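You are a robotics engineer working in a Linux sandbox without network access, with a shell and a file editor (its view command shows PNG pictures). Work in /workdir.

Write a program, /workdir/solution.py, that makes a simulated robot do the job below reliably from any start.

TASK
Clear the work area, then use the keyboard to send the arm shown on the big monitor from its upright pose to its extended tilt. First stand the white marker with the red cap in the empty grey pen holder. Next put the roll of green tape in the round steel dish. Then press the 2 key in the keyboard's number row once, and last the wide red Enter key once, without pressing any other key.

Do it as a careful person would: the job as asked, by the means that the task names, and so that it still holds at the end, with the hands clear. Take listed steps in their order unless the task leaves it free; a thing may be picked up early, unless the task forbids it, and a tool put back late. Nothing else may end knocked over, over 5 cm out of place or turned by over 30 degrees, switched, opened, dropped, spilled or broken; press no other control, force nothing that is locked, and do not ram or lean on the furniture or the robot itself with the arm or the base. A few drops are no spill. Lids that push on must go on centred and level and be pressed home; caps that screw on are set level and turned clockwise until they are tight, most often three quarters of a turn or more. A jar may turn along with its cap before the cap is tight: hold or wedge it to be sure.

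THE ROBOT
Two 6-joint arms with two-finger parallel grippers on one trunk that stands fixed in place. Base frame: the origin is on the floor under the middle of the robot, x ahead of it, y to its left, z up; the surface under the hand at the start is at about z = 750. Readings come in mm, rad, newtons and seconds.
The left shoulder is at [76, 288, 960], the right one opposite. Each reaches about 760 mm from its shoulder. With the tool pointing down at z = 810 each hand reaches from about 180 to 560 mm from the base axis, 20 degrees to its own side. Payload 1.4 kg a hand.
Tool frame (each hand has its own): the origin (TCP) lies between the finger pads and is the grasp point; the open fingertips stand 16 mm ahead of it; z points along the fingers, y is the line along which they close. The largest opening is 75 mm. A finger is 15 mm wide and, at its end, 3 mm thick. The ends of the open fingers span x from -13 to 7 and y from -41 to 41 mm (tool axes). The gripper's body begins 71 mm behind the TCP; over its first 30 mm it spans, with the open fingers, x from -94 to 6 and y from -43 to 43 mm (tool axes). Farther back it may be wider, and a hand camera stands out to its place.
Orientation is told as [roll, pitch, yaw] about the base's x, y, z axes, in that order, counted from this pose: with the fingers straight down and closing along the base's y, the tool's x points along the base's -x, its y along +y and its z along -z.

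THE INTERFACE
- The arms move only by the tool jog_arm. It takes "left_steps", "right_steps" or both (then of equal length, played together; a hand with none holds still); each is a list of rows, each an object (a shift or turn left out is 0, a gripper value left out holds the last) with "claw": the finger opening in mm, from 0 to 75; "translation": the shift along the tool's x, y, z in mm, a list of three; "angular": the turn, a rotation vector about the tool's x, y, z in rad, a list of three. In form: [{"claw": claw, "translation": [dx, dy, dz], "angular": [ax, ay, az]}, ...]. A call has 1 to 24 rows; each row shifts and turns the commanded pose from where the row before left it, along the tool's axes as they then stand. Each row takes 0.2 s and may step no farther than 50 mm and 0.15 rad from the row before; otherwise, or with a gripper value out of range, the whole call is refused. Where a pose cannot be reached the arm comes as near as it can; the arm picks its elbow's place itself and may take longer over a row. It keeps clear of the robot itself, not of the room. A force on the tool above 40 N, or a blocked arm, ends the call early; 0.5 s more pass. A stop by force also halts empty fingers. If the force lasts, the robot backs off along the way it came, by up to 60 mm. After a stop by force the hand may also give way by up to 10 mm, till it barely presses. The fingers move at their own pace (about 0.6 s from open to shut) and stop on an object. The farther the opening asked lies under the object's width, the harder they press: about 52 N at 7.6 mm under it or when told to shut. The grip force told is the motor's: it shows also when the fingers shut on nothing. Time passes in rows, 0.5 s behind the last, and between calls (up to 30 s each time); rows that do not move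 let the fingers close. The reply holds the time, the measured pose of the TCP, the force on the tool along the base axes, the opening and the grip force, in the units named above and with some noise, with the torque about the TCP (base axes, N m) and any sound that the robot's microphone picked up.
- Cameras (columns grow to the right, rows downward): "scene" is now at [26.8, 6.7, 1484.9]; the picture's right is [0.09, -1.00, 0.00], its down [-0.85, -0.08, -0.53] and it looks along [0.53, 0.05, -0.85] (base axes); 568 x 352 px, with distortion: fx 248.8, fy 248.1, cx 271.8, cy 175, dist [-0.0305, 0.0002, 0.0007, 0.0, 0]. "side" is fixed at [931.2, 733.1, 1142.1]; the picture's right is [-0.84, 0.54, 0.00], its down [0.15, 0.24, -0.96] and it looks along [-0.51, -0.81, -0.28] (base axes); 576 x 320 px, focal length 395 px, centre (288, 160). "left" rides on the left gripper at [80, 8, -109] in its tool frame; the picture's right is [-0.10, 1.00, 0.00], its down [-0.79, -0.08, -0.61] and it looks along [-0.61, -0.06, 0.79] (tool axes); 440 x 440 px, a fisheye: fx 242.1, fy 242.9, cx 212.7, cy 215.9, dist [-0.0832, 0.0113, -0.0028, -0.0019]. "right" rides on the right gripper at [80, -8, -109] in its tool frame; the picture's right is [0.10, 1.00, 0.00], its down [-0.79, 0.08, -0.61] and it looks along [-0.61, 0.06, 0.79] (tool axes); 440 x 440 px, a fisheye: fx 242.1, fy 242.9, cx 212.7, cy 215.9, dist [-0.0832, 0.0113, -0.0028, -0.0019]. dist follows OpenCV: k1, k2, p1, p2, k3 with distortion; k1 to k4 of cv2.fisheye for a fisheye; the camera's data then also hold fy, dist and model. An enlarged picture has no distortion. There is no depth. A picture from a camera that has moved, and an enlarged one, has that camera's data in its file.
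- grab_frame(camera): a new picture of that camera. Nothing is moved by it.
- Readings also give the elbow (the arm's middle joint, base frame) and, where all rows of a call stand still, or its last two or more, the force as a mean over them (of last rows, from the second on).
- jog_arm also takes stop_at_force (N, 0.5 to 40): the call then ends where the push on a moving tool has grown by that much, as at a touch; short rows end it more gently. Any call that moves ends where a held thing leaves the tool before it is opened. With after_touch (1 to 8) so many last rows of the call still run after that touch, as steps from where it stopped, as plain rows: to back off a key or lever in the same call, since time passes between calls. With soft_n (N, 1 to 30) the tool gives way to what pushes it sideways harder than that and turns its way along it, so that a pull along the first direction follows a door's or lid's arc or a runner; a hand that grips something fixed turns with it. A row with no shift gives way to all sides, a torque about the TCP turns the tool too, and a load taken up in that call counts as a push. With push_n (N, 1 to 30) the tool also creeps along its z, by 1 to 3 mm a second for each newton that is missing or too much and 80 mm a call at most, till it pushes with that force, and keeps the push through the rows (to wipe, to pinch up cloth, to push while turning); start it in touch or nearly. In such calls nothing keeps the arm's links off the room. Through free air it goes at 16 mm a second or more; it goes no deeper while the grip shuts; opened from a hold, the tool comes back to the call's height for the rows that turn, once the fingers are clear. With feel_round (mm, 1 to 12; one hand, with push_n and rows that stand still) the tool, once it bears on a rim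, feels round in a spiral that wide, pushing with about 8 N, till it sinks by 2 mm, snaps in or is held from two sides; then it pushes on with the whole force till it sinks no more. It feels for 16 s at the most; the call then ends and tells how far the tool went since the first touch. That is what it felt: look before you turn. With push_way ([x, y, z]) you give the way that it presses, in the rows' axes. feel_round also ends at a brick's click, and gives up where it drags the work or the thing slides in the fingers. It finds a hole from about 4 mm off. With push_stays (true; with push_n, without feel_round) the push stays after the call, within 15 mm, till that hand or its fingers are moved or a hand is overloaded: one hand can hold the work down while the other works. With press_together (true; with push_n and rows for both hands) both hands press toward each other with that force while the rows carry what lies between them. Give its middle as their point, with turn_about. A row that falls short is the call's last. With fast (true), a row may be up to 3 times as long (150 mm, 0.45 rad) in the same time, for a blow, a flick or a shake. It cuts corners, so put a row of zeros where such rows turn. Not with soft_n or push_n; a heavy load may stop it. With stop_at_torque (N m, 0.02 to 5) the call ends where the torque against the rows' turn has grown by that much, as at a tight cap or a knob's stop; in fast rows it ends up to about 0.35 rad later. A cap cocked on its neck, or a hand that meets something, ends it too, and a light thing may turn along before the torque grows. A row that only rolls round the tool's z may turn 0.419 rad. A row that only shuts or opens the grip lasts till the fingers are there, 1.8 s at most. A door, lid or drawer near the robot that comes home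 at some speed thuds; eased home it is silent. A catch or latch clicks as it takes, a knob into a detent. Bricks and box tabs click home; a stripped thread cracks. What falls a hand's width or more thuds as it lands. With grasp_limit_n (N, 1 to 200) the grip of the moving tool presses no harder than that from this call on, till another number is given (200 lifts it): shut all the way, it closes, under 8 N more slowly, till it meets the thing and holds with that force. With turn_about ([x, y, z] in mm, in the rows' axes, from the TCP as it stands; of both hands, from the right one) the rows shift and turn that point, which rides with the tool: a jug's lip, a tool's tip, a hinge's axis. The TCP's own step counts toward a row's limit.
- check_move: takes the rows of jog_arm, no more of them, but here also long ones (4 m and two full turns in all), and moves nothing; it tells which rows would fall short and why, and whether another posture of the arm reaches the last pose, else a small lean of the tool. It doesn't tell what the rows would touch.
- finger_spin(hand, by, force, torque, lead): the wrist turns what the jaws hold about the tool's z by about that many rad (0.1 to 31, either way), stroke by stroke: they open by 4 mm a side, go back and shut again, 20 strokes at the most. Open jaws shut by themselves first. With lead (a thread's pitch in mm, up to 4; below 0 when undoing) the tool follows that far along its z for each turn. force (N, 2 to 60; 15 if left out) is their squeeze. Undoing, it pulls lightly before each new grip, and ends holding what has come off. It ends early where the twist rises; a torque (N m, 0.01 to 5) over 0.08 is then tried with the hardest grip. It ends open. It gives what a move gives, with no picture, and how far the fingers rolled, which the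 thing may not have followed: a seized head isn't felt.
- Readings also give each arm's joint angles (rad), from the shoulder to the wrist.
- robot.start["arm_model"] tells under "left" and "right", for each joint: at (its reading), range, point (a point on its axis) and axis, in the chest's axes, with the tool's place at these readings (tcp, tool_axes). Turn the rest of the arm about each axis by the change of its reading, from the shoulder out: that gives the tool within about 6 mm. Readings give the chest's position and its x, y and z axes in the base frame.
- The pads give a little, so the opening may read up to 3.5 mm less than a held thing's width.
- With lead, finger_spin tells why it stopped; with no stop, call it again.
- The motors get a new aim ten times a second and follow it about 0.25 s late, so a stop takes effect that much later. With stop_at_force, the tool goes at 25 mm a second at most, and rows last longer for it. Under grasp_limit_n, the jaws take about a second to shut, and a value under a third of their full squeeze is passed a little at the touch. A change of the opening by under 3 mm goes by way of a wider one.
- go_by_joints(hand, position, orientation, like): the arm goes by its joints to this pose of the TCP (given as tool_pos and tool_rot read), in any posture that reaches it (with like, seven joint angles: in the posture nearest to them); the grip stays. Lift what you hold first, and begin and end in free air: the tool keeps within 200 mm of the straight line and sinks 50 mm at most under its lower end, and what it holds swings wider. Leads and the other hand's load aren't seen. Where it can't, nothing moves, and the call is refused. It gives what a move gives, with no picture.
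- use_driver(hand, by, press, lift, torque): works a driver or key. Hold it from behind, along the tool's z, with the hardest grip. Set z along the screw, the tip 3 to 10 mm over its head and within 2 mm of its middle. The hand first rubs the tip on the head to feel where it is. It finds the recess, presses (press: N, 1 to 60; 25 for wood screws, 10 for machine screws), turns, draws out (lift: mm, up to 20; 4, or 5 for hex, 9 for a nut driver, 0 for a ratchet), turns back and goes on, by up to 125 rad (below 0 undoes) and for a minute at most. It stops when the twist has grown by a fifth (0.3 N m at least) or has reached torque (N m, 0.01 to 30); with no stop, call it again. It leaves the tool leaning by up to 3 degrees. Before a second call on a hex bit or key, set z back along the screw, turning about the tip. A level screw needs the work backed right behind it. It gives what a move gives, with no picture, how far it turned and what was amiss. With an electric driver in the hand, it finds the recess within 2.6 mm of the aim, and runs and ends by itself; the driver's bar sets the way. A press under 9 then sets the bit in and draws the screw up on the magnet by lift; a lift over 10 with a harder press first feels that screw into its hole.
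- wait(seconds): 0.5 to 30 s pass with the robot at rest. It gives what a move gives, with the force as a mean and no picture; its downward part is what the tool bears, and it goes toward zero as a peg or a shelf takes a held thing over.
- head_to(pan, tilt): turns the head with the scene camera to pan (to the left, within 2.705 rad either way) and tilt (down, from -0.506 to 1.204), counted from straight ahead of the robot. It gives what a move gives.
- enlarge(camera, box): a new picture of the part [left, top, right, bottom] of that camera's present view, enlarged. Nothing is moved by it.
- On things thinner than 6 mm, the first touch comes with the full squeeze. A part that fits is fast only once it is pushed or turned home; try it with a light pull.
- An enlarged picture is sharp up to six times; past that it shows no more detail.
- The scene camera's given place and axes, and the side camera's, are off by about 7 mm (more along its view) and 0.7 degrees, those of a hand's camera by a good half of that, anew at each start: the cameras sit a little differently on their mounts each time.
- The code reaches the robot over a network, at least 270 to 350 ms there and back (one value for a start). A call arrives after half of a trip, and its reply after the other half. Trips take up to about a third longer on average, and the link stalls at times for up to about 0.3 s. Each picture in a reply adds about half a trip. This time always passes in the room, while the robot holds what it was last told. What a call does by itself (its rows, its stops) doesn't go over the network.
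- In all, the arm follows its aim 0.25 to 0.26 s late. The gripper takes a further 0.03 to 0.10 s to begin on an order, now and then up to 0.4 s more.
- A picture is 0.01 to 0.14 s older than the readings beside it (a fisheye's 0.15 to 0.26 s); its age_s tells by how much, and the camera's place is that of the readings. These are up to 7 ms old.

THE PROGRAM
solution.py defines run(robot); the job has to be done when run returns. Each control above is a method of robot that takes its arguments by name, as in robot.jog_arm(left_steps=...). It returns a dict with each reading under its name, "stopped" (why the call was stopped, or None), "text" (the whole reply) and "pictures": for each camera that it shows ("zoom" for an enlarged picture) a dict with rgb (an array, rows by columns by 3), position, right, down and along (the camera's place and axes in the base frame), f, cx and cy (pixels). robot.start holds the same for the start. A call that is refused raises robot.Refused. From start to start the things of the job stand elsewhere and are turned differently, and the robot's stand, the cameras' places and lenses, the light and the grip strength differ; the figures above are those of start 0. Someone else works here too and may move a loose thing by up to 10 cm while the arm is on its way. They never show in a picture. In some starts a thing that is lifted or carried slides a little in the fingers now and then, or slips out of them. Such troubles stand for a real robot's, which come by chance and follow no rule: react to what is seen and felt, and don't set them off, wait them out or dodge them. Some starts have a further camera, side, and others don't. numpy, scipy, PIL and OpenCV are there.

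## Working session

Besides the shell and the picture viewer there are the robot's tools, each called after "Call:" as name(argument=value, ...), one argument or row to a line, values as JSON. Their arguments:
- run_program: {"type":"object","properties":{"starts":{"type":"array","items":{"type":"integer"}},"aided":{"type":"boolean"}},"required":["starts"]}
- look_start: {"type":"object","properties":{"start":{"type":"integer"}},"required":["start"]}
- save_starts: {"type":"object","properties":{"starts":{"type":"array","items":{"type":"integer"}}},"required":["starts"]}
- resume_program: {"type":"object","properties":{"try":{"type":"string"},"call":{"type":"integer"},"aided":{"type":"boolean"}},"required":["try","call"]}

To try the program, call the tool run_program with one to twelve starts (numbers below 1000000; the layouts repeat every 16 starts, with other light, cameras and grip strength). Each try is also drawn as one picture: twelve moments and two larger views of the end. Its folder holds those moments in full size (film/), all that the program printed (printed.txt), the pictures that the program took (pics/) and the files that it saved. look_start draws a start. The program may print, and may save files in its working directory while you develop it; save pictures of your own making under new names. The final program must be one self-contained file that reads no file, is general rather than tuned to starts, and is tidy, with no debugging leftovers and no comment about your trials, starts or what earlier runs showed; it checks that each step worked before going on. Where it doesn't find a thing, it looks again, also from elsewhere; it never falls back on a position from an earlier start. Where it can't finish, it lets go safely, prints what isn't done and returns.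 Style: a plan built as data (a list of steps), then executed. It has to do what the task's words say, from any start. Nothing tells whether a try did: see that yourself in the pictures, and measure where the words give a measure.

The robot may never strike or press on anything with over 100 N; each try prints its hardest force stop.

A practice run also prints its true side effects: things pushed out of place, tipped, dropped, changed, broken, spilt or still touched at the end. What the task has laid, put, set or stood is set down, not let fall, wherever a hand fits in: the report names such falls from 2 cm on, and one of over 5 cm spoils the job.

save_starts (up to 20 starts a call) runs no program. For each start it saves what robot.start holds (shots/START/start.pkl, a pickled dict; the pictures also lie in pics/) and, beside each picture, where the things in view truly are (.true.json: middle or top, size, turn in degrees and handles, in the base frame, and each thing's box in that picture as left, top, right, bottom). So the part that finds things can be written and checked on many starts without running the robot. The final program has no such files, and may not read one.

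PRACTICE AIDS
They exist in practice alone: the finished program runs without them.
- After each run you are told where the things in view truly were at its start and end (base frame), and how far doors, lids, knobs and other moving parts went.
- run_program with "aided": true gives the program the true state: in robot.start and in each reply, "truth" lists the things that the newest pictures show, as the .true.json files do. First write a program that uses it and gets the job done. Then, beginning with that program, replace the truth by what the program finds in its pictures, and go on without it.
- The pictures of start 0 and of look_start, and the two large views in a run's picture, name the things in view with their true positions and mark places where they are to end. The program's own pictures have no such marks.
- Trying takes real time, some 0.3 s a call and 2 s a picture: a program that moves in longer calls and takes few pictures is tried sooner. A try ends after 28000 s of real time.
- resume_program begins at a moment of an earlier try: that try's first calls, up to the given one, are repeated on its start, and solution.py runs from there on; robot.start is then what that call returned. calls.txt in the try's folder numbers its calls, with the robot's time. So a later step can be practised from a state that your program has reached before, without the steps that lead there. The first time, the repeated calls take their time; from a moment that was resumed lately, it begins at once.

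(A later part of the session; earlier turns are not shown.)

Call:
run_program(
  starts=[16,22,26,1,2,3,5,7],
  aided=true,
)

```text
start 16: the program ran to its end; ended at 387 s after 228 calls; force stops 0; side effects: none; picture: runs/007_start16/film.png
truly, at the start (base frame, mm): marker pen middle [580.0, -308.0, 759.0], turned 16.0 degrees; pen holder middle [494.0, -173.0, 797.0], turned -54.0 degrees; insulating tape middle [696.0, -47.0, 775.0], turned -90.0 degrees; steel parts dish middle [695.0, 190.0, 771.0], turned -90.0 degrees; two key middle [571.0, 346.0, 786.0], slid to -0.0 (shut 0.0, open 4.0); enter key middle [533.0, 130.0, 783.0], slid to -0.0 (shut 0.0, open 4.0); bolt middle [400.0, -570.0, 759.0], turned -10.0 degrees; alt key middle [495.0, 334.0, 780.0], slid to -0.0 (shut 0.0, open 4.0); space key middle [495.0, 263.0, 781.0], slid to -0.0 (shut 0.0, open 4.0); function key middle [495.0, 358.0, 780.0], slid to -0.0 (shut 0.0, open 4.0); letter c key middle [514.0, 303.0, 781.0], slid to -0.0 (shut 0.0, open 4.0); letter v key middle [514.0, 284.0, 781.0], slid to -0.0 (shut 0.0, open 4.0); letter x key middle [514.0, 322.0, 781.0], slid to -0.0 (shut 0.0, open 4.0); bolt middle [390.0, -605.0, 759.0], turned 7.0 degrees; letter b key middle [514.0, 265.0, 781.0], slid to -0.0 (shut 0.0, open 4.0); letter z key middle [514.0, 341.0, 781.0], slid to -0.0 (shut 0.0, open 4.0)
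truly, at the end (base frame, mm): marker pen middle [492.0, -173.0, 821.0], turned 82.0 degrees; pen holder middle [494.0, -173.0, 797.0], turned -54.0 degrees; insulating tape middle [685.0, 190.0, 773.0], turned -43.0 degrees; steel parts dish middle [695.0, 190.0, 771.0], turned -90.0 degrees; two key middle [571.0, 346.0, 786.0], slid to -0.0 (shut 0.0, open 4.0); enter key middle [533.0, 130.0, 783.0], slid to -0.0 (shut 0.0, open 4.0); bolt middle [400.0, -570.0, 759.0], turned -10.0 degrees; bolt middle [390.0, -605.0, 759.0], turned 7.0 degrees; run switch middle [467.0, -661.0, 794.0], turned to -22.0 degrees (shut -22.0, open 22.0); nut middle [475.0, -565.0, 754.0], turned -90.0 degrees; nut middle [485.0, -595.0, 754.0], turned -70.0 degrees; test disc middle [485.0, -750.0, 822.0], turned to -0.0 degrees (shut 0.0, open 360.0); motor test jig middle [485.0, -710.0, 780.0], turned -90.0 degrees; washer middle [520.0, -570.0, 751.0], turned -90.0 degrees; washer middle [540.0, -600.0, 751.0], turned -90.0 degrees; tab key middle [552.0, 380.0, 784.0], slid to -0.0 (shut 0.0, open 4.0)
truly, parts that move: two key slides from 0 (shut) to 4 (open) mm: -0 at the start, -0 to -0 on the way, -0 at the end; enter key slides from 0 (shut) to 4 (open) mm: -0 at the start, -0 to -0 on the way, -0 at the end; alt key slides from 0 (shut) to 4 (open) mm: -0 at the start, -0 to -0 on the way, -0 at the end; space key slides from 0 (shut) to 4 (open) mm: -0 at the start, -0 to -0 on the way, -0 at the end; function key slides from 0 (shut) to 4 (open) mm: -0 at the start, -0 to -0 on the way, -0 at the end; letter c key slides from 0 (shut) to 4 (open) mm: -0 at the start, -0 to -0 on the way, -0 at the end; letter v key slides from 0 (shut) to 4 (open) mm: -0 at the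 start, -0 to -0 on the way, -0 at the end; letter x key slides from 0 (shut) to 4 (open) mm: -0 at the start, -0 to -0 on the way, -0 at the end
Done: find the things and calibrate the arms
Done: stand the marker in the pen holder
Done: put the tape in the dish
Done: press the 2 key
Done: press the Enter key
cpu 28s calls 229

start 22: the program ran to its end; ended at 371 s after 221 calls; force stops 0; side effects: none; picture: runs/007_start22/film.png
truly, at the start (base frame, mm): marker pen middle [702.0, -226.0, 759.0], turned 28.0 degrees; pen holder middle [543.0, -305.0, 797.0], turned 150.0 degrees; insulating tape middle [632.0, 70.0, 775.0], turned -45.0 degrees; steel parts dish middle [463.0, 237.0, 771.0], turned -45.0 degrees; two key middle [265.0, 260.0, 786.0], slid to -0.0 (shut 0.0, open 4.0); enter key middle [391.0, 80.0, 783.0], slid to -0.0 (shut 0.0, open 4.0); f four key middle [323.0, 237.0, 788.0], slid to -0.0 (shut 0.0, open 4.0); f five key middle [343.0, 217.0, 788.0], slid to -0.0 (shut 0.0, open 4.0); f three key middle [310.0, 250.0, 788.0], slid to -0.0 (shut 0.0, open 4.0); f six key middle [357.0, 203.0, 788.0], slid to -0.0 (shut 0.0, open 4.0); f two key middle [296.0, 264.0, 788.0], slid to -0.0 (shut 0.0, open 4.0); tissue middle [403.0, 360.0, 750.0], its own corners [[327.0, 353.0, 750.0], [420.0, 286.0, 750.0], [479.0, 366.0, 750.0], [386.0, 434.0, 750.0]], 100% lying open; f seven key middle [370.0, 190.0, 788.0], slid to -0.0 (shut 0.0, open 4.0); phone middle [425.0, 366.0, 754.0], turned -36.0 degrees; f one key middle [283.0, 277.0, 788.0], slid to -0.0 (shut 0.0, open 4.0); five key middle [306.0, 219.0, 786.0], slid to -0.0 (shut 0.0, open 4.0)
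truly, at the end (base frame, mm): marker pen middle [540.0, -305.0, 821.0], turned -140.0 degrees; pen holder middle [543.0, -305.0, 797.0], turned 150.0 degrees; insulating tape middle [470.0, 235.0, 773.0], turned -13.0 degrees; steel parts dish middle [463.0, 237.0, 771.0], turned -45.0 degrees; enter key middle [391.0, 80.0, 783.0], slid to -0.0 (shut 0.0, open 4.0); crumpled tissue middle [340.0, 407.0, 764.0], its own corners [[293.0, 381.0, 750.0], [366.0, 367.0, 752.0], [390.0, 424.0, 753.0], [312.0, 454.0, 754.0]], 82% lying open; charging lead middle [348.0, 637.0, 769.0]; spare lead middle [375.0, 628.0, 767.0]; phone middle [406.0, 524.0, 756.0], turned -15.0 degrees; usb charger middle [416.0, 677.0, 770.0], turned -45.0 degrees; tissue middle [403.0, 360.0, 750.0], its own corners [[327.0, 353.0, 750.0], [420.0, 286.0, 750.0], [479.0, 366.0, 750.0], [386.0, 434.0, 750.0]], 100% lying open; phone middle [425.0, 366.0, 754.0], turned -36.0 degrees; stepper motor middle [531.0, 573.0, 769.0], turned 7.0 degrees; earbud case middle [483.0, 502.0, 765.0], turned -103.0 degrees; earbud case lid middle [515.0, 495.0, 766.0], turned to -0.0 degrees (shut 0.0, open 100.0); letter f key middle [275.0, 196.0, 783.0], slid to -0.0 (shut 0.0, open 4.0)
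truly, parts that move: two key slides from 0 (shut) to 4 (open) mm: -0 at the start, -0 to -0 on the way, -0 at the end; enter key slides from 0 (shut) to 4 (open) mm: -0 at the start, -0 to -0 on the way, -0 at the end; f four key slides from 0 (shut) to 4 (open) mm: -0 at the start, -0 to -0 on the way, -0 at the end; f five key slides from 0 (shut) to 4 (open) mm: -0 at the start, -0 to -0 on the way, -0 at the end; f three key slides from 0 (shut) to 4 (open) mm: -0 at the start, -0 to -0 on the way, -0 at the end; f six key slides from 0 (shut) to 4 (open) mm: -0 at the start, -0 to -0 on the way, -0 at the end; f two key slides from 0 (shut) to 4 (open) mm: -0 at the start, -0 to -0 on the way, -0 at the end; f seven key slides from 0 (shut) to 4 (open) mm: -0 at the start, -0 to -0 on the way, -0 at the end
Done: find the things and calibrate the arms
Setback: the fingers missed the marker
Done: stand the marker in the pen holder
Done: put the tape in the dish
Done: press the 2 key
Done: press the Enter key
cpu 33s calls 222

start 26: the program ran to its end; ended at 494 s after 293 calls; force stops 0; side effects: none; picture: runs/007_start26/film.png
truly, at the start (base frame, mm): marker pen middle [105.0, -658.0, 759.0], turned -139.0 degrees; pen holder middle [25.0, -532.0, 797.0], turned -77.0 degrees; insulating tape middle [424.0, -561.0, 775.0], turned -135.0 degrees; steel parts dish middle [590.0, -392.0, 771.0], turned -135.0 degrees; two key middle [613.0, -194.0, 786.0], slid to -0.0 (shut 0.0, open 4.0); enter key middle [433.0, -321.0, 783.0], slid to -0.0 (shut 0.0, open 4.0); nut middle [-99.0, -771.0, 754.0], turned -135.0 degrees; bolt middle [-156.0, -721.0, 759.0], turned -55.0 degrees; washer middle [-71.0, -806.0, 751.0],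 turned -135.0 degrees; upper door latch middle [258.0, -915.0, 934.0], turned to 0.0 degrees (shut 0.0, open 90.0); nut middle [-113.0, -799.0, 754.0], turned -115.0 degrees; bolt middle [-187.0, -739.0, 759.0], turned -38.0 degrees; washer middle [-78.0, -841.0, 751.0], turned -135.0 degrees; right arrow key middle [354.0, -346.0, 780.0], slid to -0.0 (shut 0.0, open 4.0); page down key middle [394.0, -386.0, 784.0], slid to -0.0 (shut 0.0, open 4.0); barrel plug middle [346.0, -775.0, 755.0], turned -146.0 degrees
truly, at the end (base frame, mm): marker pen middle [27.0, -533.0, 821.0], turned -173.0 degrees; pen holder middle [25.0, -532.0, 797.0], turned -77.0 degrees; insulating tape middle [589.0, -390.0, 773.0], turned -110.0 degrees; steel parts dish middle [591.0, -392.0, 771.0], turned -135.0 degrees; two key middle [613.0, -194.0, 786.0], slid to -0.0 (shut 0.0, open 4.0); enter key middle [433.0, -321.0, 783.0], slid to -0.0 (shut 0.0, open 4.0); page down key middle [394.0, -386.0, 784.0], slid to -0.0 (shut 0.0, open 4.0); right arrow key middle [354.0, -346.0, 780.0], slid to -0.0 (shut 0.0, open 4.0); page up key middle [408.0, -400.0, 786.0], slid to -0.0 (shut 0.0, open 4.0); pause key middle [425.0, -417.0, 788.0], slid to -0.0 (shut 0.0, open 4.0); up arrow key middle [381.0, -346.0, 781.0], slid to -0.0 (shut 0.0, open 4.0); end key middle [408.0, -373.0, 784.0], slid to -0.0 (shut 0.0, open 4.0); down arrow key middle [368.0, -333.0, 780.0], slid to -0.0 (shut 0.0, open 4.0); home key middle [421.0, -386.0, 786.0], slid to -0.0 (shut 0.0, open 4.0); scroll lock key middle [439.0, -404.0, 788.0], slid to -0.0 (shut 0.0, open 4.0); mounting plate middle [445.0, -582.0, 758.0], turned -135.0 degrees
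truly, parts that move: two key slides from 0 (shut) to 4 (open) mm: -0 at the start, -0 to -0 on the way, -0 at the end; enter key slides from 0 (shut) to 4 (open) mm: -0 at the start, -0 to -0 on the way, -0 at the end; upper door latch turns from 0 (shut) to 90 (open) degrees: 0 at the start, 0 to 0 on the way, 0 at the end; right arrow key slides from 0 (shut) to 4 (open) mm: -0 at the start, -0 to -0 on the way, -0 at the end; page down key slides from 0 (shut) to 4 (open) mm: -0 at the start, -0 to -0 on the way, -0 at the end; page up key slides from 0 (shut) to 4 (open) mm: -0 at the start, -0 to -0 on the way, -0 at the end; pause key slides from 0 (shut) to 4 (open) mm: -0 at the start, -0 to -0 on the way, -0 at the end; up arrow key slides from 0 (shut) to 4 (open) mm: -0 at the start, -0 to -0 on the way, -0 at the end
Done: find the things and calibrate the arms
Done: stand the marker in the pen holder
Done: put the tape in the dish
Done: press the 2 key
Setback: the hand's camera does not make out the keys
Setback: the hand's camera does not make out the keys
Setback: the hand's camera does not make out the keys
Setback: the hand's camera does not make out the keys
Not done: press the Enter key
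cpu 32s calls 294

start 1: the program ran to its end; ended at 336 s after 203 calls; force stops 0; side effects: none; picture: runs/007_start1/film.png
truly, at the start (base frame, mm): marker pen middle [461.0, -404.0, 759.0], turned -37.0 degrees; pen holder middle [357.0, -206.0, 797.0], turned 172.0 degrees; insulating tape middle [646.0, -47.0, 775.0], turned -90.0 degrees; steel parts dish middle [645.0, 190.0, 771.0], turned -90.0 degrees; two key middle [521.0, 346.0, 786.0], slid to -0.0 (shut 0.0, open 4.0); enter key middle [483.0, 130.0, 783.0], slid to -0.0 (shut 0.0, open 4.0); space key middle [445.0, 263.0, 781.0], slid to -0.0 (shut 0.0, open 4.0); alt key middle [445.0, 334.0, 780.0], slid to -0.0 (shut 0.0, open 4.0); letter c key middle [464.0, 303.0, 781.0], slid to -0.0 (shut 0.0, open 4.0); letter v key middle [464.0, 284.0, 781.0], slid to -0.0 (shut 0.0, open 4.0); letter x key middle [464.0, 322.0, 781.0], slid to -0.0 (shut 0.0, open 4.0); letter b key middle [464.0, 265.0, 781.0], slid to -0.0 (shut 0.0, open 4.0); function key middle [445.0, 358.0, 780.0], slid to -0.0 (shut 0.0, open 4.0); letter z key middle [464.0, 341.0, 781.0], slid to -0.0 (shut 0.0, open 4.0); letter n key middle [464.0, 246.0, 781.0], slid to -0.0 (shut 0.0, open 4.0); letter f key middle [483.0, 294.0, 783.0], slid to -0.0 (shut 0.0, open 4.0)
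truly, at the end (base frame, mm): marker pen middle [355.0, -209.0, 821.0], turned 80.0 degrees; pen holder middle [357.0, -206.0, 797.0], turned 173.0 degrees; insulating tape middle [651.0, 187.0, 773.0], turned -85.0 degrees; steel parts dish middle [645.0, 190.0, 771.0], turned -90.0 degrees; two key middle [521.0, 346.0, 786.0], slid to -0.0 (shut 0.0, open 4.0); enter key middle [483.0, 130.0, 783.0], slid to -0.0 (shut 0.0, open 4.0); bolt middle [350.0, -570.0, 759.0], turned -10.0 degrees; bolt middle [340.0, -605.0, 759.0], turned 7.0 degrees; run switch middle [417.0, -661.0, 794.0], turned to -22.0 degrees (shut -22.0, open 22.0); nut middle [425.0, -565.0, 754.0], turned -90.0 degrees; nut middle [435.0, -595.0, 754.0], turned -70.0 degrees; washer middle [470.0, -570.0, 751.0], turned -90.0 degrees; test disc middle [435.0, -750.0, 822.0], turned to -0.0 degrees (shut 0.0, open 360.0); motor test jig middle [435.0, -710.0, 780.0], turned -90.0 degrees; washer middle [490.0, -600.0, 751.0], turned -90.0 degrees; letter s key middle [483.0, 332.0, 783.0], slid to -0.0 (shut 0.0, open 4.0)
truly, parts that move: two key slides from 0 (shut) to 4 (open) mm: -0 at the start, -0 to -0 on the way, -0 at the end; enter key slides from 0 (shut) to 4 (open) mm: -0 at the start, -0 to -0 on the way, -0 at the end; space key slides from 0 (shut) to 4 (open) mm: -0 at the start, -0 to -0 on the way, -0 at the end; alt key slides from 0 (shut) to 4 (open) mm: -0 at the start, -0 to -0 on the way, -0 at the end; letter c key slides from 0 (shut) to 4 (open) mm: -0 at the start, -0 to -0 on the way, -0 at the end; letter v key slides from 0 (shut) to 4 (open) mm: -0 at the start, -0 to -0 on the way, -0 at the end; letter x key slides from 0 (shut) to 4 (open) mm: -0 at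 the start, -0 to -0 on the way, -0 at the end; letter b key slides from 0 (shut) to 4 (open) mm: -0 at the start, -0 to -0 on the way, -0 at the end
Done: find the things and calibrate the arms
Done: stand the marker in the pen holder
Done: put the tape in the dish
Done: press the 2 key
Done: press the Enter key
cpu 26s calls 204

start 2: the program ran to its end; ended at 373 s after 225 calls; force stops 0; side effects: none; picture: runs/007_start2/film.png
truly, at the start (base frame, mm): marker pen middle [528.0, -340.0, 759.0], turned -47.0 degrees; pen holder middle [509.0, -90.0, 797.0], turned -75.0 degrees; insulating tape middle [646.0, 3.0, 775.0], turned -90.0 degrees; steel parts dish middle [645.0, 240.0, 771.0], turned -90.0 degrees; two key middle [521.0, 396.0, 786.0], slid to -0.0 (shut 0.0, open 4.0); enter key middle [483.0, 180.0, 783.0], slid to -0.0 (shut 0.0, open 4.0); bolt middle [350.0, -520.0, 759.0], turned -10.0 degrees; bolt middle [340.0, -555.0, 759.0], turned 7.0 degrees; nut middle [425.0, -515.0, 754.0], turned -90.0 degrees; run switch middle [417.0, -611.0, 794.0], turned to -22.0 degrees (shut -22.0, open 22.0); nut middle [435.0, -545.0, 754.0], turned -70.0 degrees; washer middle [470.0, -520.0, 751.0], turned -90.0 degrees; washer middle [490.0, -550.0, 751.0], turned -90.0 degrees; motor test jig middle [435.0, -660.0, 780.0], turned -90.0 degrees; test disc middle [435.0, -700.0, 822.0], turned to -0.0 degrees (shut 0.0, open 360.0); supply lead middle [620.0, -531.0, 753.0]
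truly, at the end (base frame, mm): marker pen middle [507.0, -90.0, 821.0], turned 90.0 degrees; pen holder middle [509.0, -90.0, 797.0], turned -75.0 degrees; insulating tape middle [653.0, 239.0, 773.0], turned -75.0 degrees; steel parts dish middle [645.0, 240.0, 771.0], turned -90.0 degrees; two key middle [521.0, 396.0, 786.0], slid to -0.0 (shut 0.0, open 4.0); enter key middle [483.0, 180.0, 783.0], slid to -0.0 (shut 0.0, open 4.0); bolt middle [340.0, -555.0, 759.0], turned 7.0 degrees; bolt middle [350.0, -520.0, 759.0], turned -10.0 degrees; nut middle [425.0, -515.0, 754.0], turned -90.0 degrees; nut middle [435.0, -545.0, 754.0], turned -70.0 degrees; ctrl key middle [445.0, 432.0, 780.0], slid to -0.0 (shut 0.0, open 4.0); test disc middle [435.0, -700.0, 822.0], turned to -0.0 degrees (shut 0.0, open 360.0); function key middle [445.0, 408.0, 780.0], slid to -0.0 (shut 0.0, open 4.0); motor test jig middle [435.0, -660.0, 780.0], turned -90.0 degrees; alt key middle [445.0, 384.0, 780.0], slid to -0.0 (shut 0.0, open 4.0); shift key middle [464.0, 422.0, 782.0], slid to -0.0 (shut 0.0, open 4.0)
truly, parts that move: two key slides from 0 (shut) to 4 (open) mm: -0 at the start, -0 to -0 on the way, -0 at the end; enter key slides from 0 (shut) to 4 (open) mm: -0 at the start, -0 to -0 on the way, -0 at the end; run switch turns from -22 (shut) to 22 (open) degrees: -22 at the start, -22 to -22 on the way, -22 at the end; test disc turns from 0 (shut) to 360 (open) degrees: -0 at the start, -0 to -0 on the way, -0 at the end; ctrl key slides from 0 (shut) to 4 (open) mm: -0 at the start, -0 to -0 on the way, -0 at the end; function key slides from 0 (shut) to 4 (open) mm: -0 at the start, -0 to -0 on the way, -0 at the end; alt key slides from 0 (shut) to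 4 (open) mm: -0 at the start, -0 to -0 on the way, -0 at the end; shift key slides from 0 (shut) to 4 (open) mm: -0 at the start, -0 to -0 on the way, -0 at the end
Setback: the right hand has no place to look from
Done: find the things and calibrate the arms
Done: stand the marker in the pen holder
Done: put the tape in the dish
Done: press the 2 key
Done: press the Enter key
cpu 30s calls 226

start 3: the program ran to its end; ended at 420 s after 241 calls; force stops 0; side effects: none; picture: runs/007_start3/film.png
truly, at the start (base frame, mm): marker pen middle [444.0, -394.0, 759.0], turned -110.0 degrees; pen holder middle [392.0, -169.0, 797.0], turned 46.0 degrees; insulating tape middle [646.0, -47.0, 775.0], turned -90.0 degrees; steel parts dish middle [645.0, 190.0, 771.0], turned -90.0 degrees; two key middle [521.0, 346.0, 786.0], slid to -0.0 (shut 0.0, open 4.0); enter key middle [483.0, 130.0, 783.0], slid to -0.0 (shut 0.0, open 4.0); nut middle [425.0, -565.0, 754.0], turned -90.0 degrees; bolt middle [350.0, -570.0, 759.0], turned -10.0 degrees; washer middle [470.0, -570.0, 751.0], turned -90.0 degrees; menu key middle [445.0, 144.0, 780.0], slid to -0.0 (shut 0.0, open 4.0); right ctrl key middle [445.0, 120.0, 780.0], slid to -0.0 (shut 0.0, open 4.0); nut middle [435.0, -595.0, 754.0], turned -70.0 degrees; system key middle [445.0, 168.0, 780.0], slid to -0.0 (shut 0.0, open 4.0); left arrow key middle [445.0, 94.0, 780.0], slid to -0.0 (shut 0.0, open 4.0); right alt key middle [445.0, 191.0, 780.0], slid to -0.0 (shut 0.0, open 4.0); down arrow key middle [445.0, 75.0, 780.0], slid to -0.0 (shut 0.0, open 4.0)
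truly, at the end (base frame, mm): marker pen middle [391.0, -170.0, 821.0], turned 80.0 degrees; pen holder middle [392.0, -169.0, 797.0], turned 46.0 degrees; insulating tape middle [651.0, 188.0, 773.0], turned -77.0 degrees; steel parts dish middle [645.0, 190.0, 771.0], turned -90.0 degrees; two key middle [521.0, 346.0, 786.0], slid to -0.0 (shut 0.0, open 4.0); enter key middle [483.0, 130.0, 783.0], slid to -0.0 (shut 0.0, open 4.0); bolt middle [350.0, -570.0, 759.0], turned -10.0 degrees; bolt middle [340.0, -605.0, 759.0], turned 7.0 degrees; ctrl key middle [445.0, 382.0, 780.0], slid to -0.0 (shut 0.0, open 4.0); function key middle [445.0, 358.0, 780.0], slid to -0.0 (shut 0.0, open 4.0); shift key middle [464.0, 372.0, 782.0], slid to -0.0 (shut 0.0, open 4.0); alt key middle [445.0, 334.0, 780.0], slid to -0.0 (shut 0.0, open 4.0); caps lock key middle [483.0, 377.0, 783.0], slid to -0.0 (shut 0.0, open 4.0); letter z key middle [464.0, 341.0, 781.0], slid to -0.0 (shut 0.0, open 4.0); letter a key middle [483.0, 351.0, 783.0], slid to -0.0 (shut 0.0, open 4.0); motor test jig middle [435.0, -710.0, 780.0], turned -90.0 degrees
truly, parts that move: two key slides from 0 (shut) to 4 (open) mm: -0 at the start, -0 to -0 on the way, -0 at the end; enter key slides from 0 (shut) to 4 (open) mm: -0 at the start, -0 to -0 on the way, -0 at the end; menu key slides from 0 (shut) to 4 (open) mm: -0 at the start, -0 to -0 on the way, -0 at the end; right ctrl key slides from 0 (shut) to 4 (open) mm: -0 at the start, -0 to -0 on the way, -0 at the end; system key slides from 0 (shut) to 4 (open) mm: -0 at the start, -0 to -0 on the way, -0 at the end; left arrow key slides from 0 (shut) to 4 (open) mm: -0 at the start, -0 to -0 on the way, -0 at the end; right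 alt key slides from 0 (shut) to 4 (open) mm: -0 at the start, -0 to -0 on the way, -0 at the end; down arrow key slides from 0 (shut) to 4 (open) mm: -0 at the start, -0 to -0 on the way, -0 at the end
Setback: the right hand's camera does not make out the keyboard and its fingers
Done: find the things and calibrate the arms
Done: stand the marker in the pen holder
Done: put the tape in the dish
Done: press the 2 key
Done: press the Enter key
cpu 33s calls 242

start 5: the program ran to its end; ended at 337 s after 205 calls; force stops 0; side effects: none; picture: runs/007_start5/film.png
truly, at the start (base frame, mm): marker pen middle [475.0, -342.0, 759.0], turned 149.0 degrees; pen holder middle [544.0, -209.0, 797.0], turned 7.0 degrees; insulating tape middle [646.0, 3.0, 775.0], turned -90.0 degrees; steel parts dish middle [645.0, 240.0, 771.0], turned -90.0 degrees; two key middle [521.0, 396.0, 786.0], slid to -0.0 (shut 0.0, open 4.0); enter key middle [483.0, 180.0, 783.0], slid to -0.0 (shut 0.0, open 4.0); space key middle [445.0, 313.0, 781.0], slid to -0.0 (shut 0.0, open 4.0); letter n key middle [464.0, 296.0, 781.0], slid to -0.0 (shut 0.0, open 4.0); letter b key middle [464.0, 315.0, 781.0], slid to -0.0 (shut 0.0, open 4.0); letter m key middle [464.0, 277.0, 781.0], slid to -0.0 (shut 0.0, open 4.0); letter v key middle [464.0, 334.0, 781.0], slid to -0.0 (shut 0.0, open 4.0); right alt key middle [445.0, 241.0, 780.0], slid to -0.0 (shut 0.0, open 4.0); comma key middle [464.0, 258.0, 781.0], slid to -0.0 (shut 0.0, open 4.0); letter c key middle [464.0, 353.0, 781.0], slid to -0.0 (shut 0.0, open 4.0); letter h key middle [483.0, 306.0, 783.0], slid to -0.0 (shut 0.0, open 4.0); letter j key middle [483.0, 287.0, 783.0], slid to -0.0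 (shut 0.0, open 4.0)
truly, at the end (base frame, mm): marker pen middle [543.0, -210.0, 821.0], turned 83.0 degrees; pen holder middle [544.0, -209.0, 797.0], turned 7.0 degrees; insulating tape middle [654.0, 240.0, 773.0], turned -61.0 degrees; steel parts dish middle [645.0, 240.0, 771.0], turned -90.0 degrees; two key middle [521.0, 396.0, 786.0], slid to -0.0 (shut 0.0, open 4.0); enter key middle [483.0, 180.0, 783.0], slid to -0.0 (shut 0.0, open 4.0); bolt middle [340.0, -555.0, 759.0], turned 7.0 degrees; bolt middle [350.0, -520.0, 759.0], turned -10.0 degrees; run switch middle [417.0, -611.0, 794.0], turned to -22.0 degrees (shut -22.0, open 22.0); nut middle [425.0, -515.0, 754.0], turned -90.0 degrees; ctrl key middle [445.0, 432.0, 780.0], slid to -0.0 (shut 0.0, open 4.0); nut middle [435.0, -545.0, 754.0], turned -70.0 degrees; function key middle [445.0, 408.0, 780.0], slid to -0.0 (shut 0.0, open 4.0); test disc middle [435.0, -700.0, 822.0], turned to -0.0 degrees (shut 0.0, open 360.0); shift key middle [464.0, 422.0, 782.0], slid to -0.0 (shut 0.0, open 4.0); alt key middle [445.0, 384.0, 780.0], slid to -0.0 (shut 0.0, open 4.0)
truly, parts that move: two key slides from 0 (shut) to 4 (open) mm: -0 at the start, -0 to -0 on the way, -0 at the end; enter key slides from 0 (shut) to 4 (open) mm: -0 at the start, -0 to -0 on the way, -0 at the end; space key slides from 0 (shut) to 4 (open) mm: -0 at the start, -0 to -0 on the way, -0 at the end; letter n key slides from 0 (shut) to 4 (open) mm: -0 at the start, -0 to -0 on the way, -0 at the end; letter b key slides from 0 (shut) to 4 (open) mm: -0 at the start, -0 to -0 on the way, -0 at the end; letter m key slides from 0 (shut) to 4 (open) mm: -0 at the start, -0 to -0 on the way, -0 at the end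; letter v key slides from 0 (shut) to 4 (open) mm: -0 at the start, -0 to -0 on the way, -0 at the end; right alt key slides from 0 (shut) to 4 (open) mm: -0 at the start, -0 to -0 on the way, -0 at the end
Done: find the things and calibrate the arms
Done: stand the marker in the pen holder
Done: put the tape in the dish
Done: press the 2 key
Done: press the Enter key
cpu 27s calls 206

start 7: the program ran to its end; ended at 337 s after 198 calls; force stops 0; side effects: none; picture: runs/007_start7/film.png
truly, at the start (base frame, mm): marker pen middle [493.0, -404.0, 759.0], turned 138.0 degrees; pen holder middle [402.0, -255.0, 797.0], turned 27.0 degrees; insulating tape middle [596.0, -97.0, 775.0], turned -90.0 degrees; steel parts dish middle [611.0, 158.0, 771.0], turned -179.0 degrees; two key middle [471.0, 296.0, 786.0], slid to -0.0 (shut 0.0, open 4.0); enter key middle [433.0, 79.0, 783.0], slid to -0.0 (shut 0.0, open 4.0); function key middle [395.0, 308.0, 780.0], slid to -0.0 (shut 0.0, open 4.0); alt key middle [395.0, 284.0, 780.0], slid to -0.0 (shut 0.0, open 4.0); ctrl key middle [395.0, 332.0, 780.0], slid to -0.0 (shut 0.0, open 4.0); letter z key middle [414.0, 291.0, 781.0], slid to -0.0 (shut 0.0, open 4.0); shift key middle [414.0, 322.0, 782.0], slid to -0.0 (shut 0.0, open 4.0); letter x key middle [414.0, 272.0, 781.0], slid to -0.0 (shut 0.0, open 4.0); letter c key middle [414.0, 253.0, 781.0], slid to -0.0 (shut 0.0, open 4.0); letter a key middle [433.0, 301.0, 783.0], slid to -0.0 (shut 0.0, open 4.0); letter s key middle [433.0, 282.0, 783.0], slid to -0.0 (shut 0.0, open 4.0); caps lock key middle [433.0, 327.0, 783.0], slid to -0.0 (shut 0.0, open 4.0)
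truly, at the end (base frame, mm): marker pen middle [403.0, -256.0, 821.0], turned 82.0 degrees; pen holder middle [402.0, -255.0, 797.0], turned 27.0 degrees; insulating tape middle [616.0, 154.0, 773.0], turned -145.0 degrees; steel parts dish middle [611.0, 158.0, 771.0], turned -179.0 degrees; two key middle [471.0, 296.0, 786.0], slid to -0.0 (shut 0.0, open 4.0); enter key middle [433.0, 79.0, 783.0], slid to -0.0 (shut 0.0, open 4.0); bolt middle [300.0, -620.0, 759.0], turned -10.0 degrees; bolt middle [290.0, -655.0, 759.0], turned 7.0 degrees; nut middle [375.0, -615.0, 754.0], turned -90.0 degrees; run switch middle [367.0, -711.0, 794.0], turned to -22.0 degrees (shut -22.0, open 22.0); nut middle [385.0, -645.0, 754.0], turned -70.0 degrees; ctrl key middle [395.0, 332.0, 780.0], slid to -0.0 (shut 0.0, open 4.0); function key middle [395.0, 308.0, 780.0], slid to -0.0 (shut 0.0, open 4.0); shift key middle [414.0, 322.0, 782.0], slid to -0.0 (shut 0.0, open 4.0); caps lock key middle [433.0, 327.0, 783.0], slid to -0.0 (shut 0.0, open 4.0); alt key middle [395.0, 284.0, 780.0], slid to -0.0 (shut 0.0, open 4.0)
truly, parts that move: two key slides from 0 (shut) to 4 (open) mm: -0 at the start, -0 to -0 on the way, -0 at the end; enter key slides from 0 (shut) to 4 (open) mm: -0 at the start, -0 to -0 on the way, -0 at the end; function key slides from 0 (shut) to 4 (open) mm: -0 at the start, -0 to -0 on the way, -0 at the end; alt key slides from 0 (shut) to 4 (open) mm: -0 at the start, -0 to -0 on the way, -0 at the end; ctrl key slides from 0 (shut) to 4 (open) mm: -0 at the start, -0 to -0 on the way, -0 at the end; letter z key slides from 0 (shut) to 4 (open) mm: -0 at the start, -0 to -0 on the way, -0 at the end; shift key slides from 0 (shut)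 to 4 (open) mm: -0 at the start, -0 to -0 on the way, -0 at the end; letter x key slides from 0 (shut) to 4 (open) mm: -0 at the start, -0 to -0 on the way, -0 at the end
Done: find the things and calibrate the arms
Done: stand the marker in the pen holder
Done: put the tape in the dish
Done: press the 2 key
Done: press the Enter key
cpu 27s calls 199
```

```bash
cd /workdir; ls; wc -l src/*.py; cat solution.py; cat ed.py; cat build.sh
```

```text
build.sh
dev
ed.py
kin0.py
mont.py
pics
runs
shots
solution.py
src
start0
truth.py
  193 src/a_geometry.py
  533 src/b_vision.py
  129 src/c_world.py
  221 src/d_arm.py
  210 src/e_eyes.py
  394 src/f_job.py
 1680 total
import sys; sys.path.insert(0,'/workdir/dev')
from harness import run
import subprocess
def sub(name,*pairs):
    import glob
    p=glob.glob(f'/workdir/src/{name}_*.py')[0];s=open(p).read()
    for a,b in zip(pairs[::2],pairs[1::2]):
        assert s.count(a)==1,(s.count(a),a)
        s=s.replace(a,b)
    open(p,'w').write(s);subprocess.run('/workdir/build.sh')
def between(name,a,b,new):
    import glob
    p=glob.glob(f'/workdir/src/{name}_*.py')[0];s=open(p).read()
    assert s.count(a)==1,(s.count(a),a)
    i=s.index(a);j=s.index(b,i+1) if b else len(s)
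    open(p,'w').write(s[:i]+new+s[j:]);subprocess.run('/workdir/build.sh')
#!/bin/sh
cd /workdir
python - <<'P'
import glob
open('dev/prog.py','w').write('\n\n'.join(open(f).read() for f in sorted(glob.glob('src/*.py'))))
P
```

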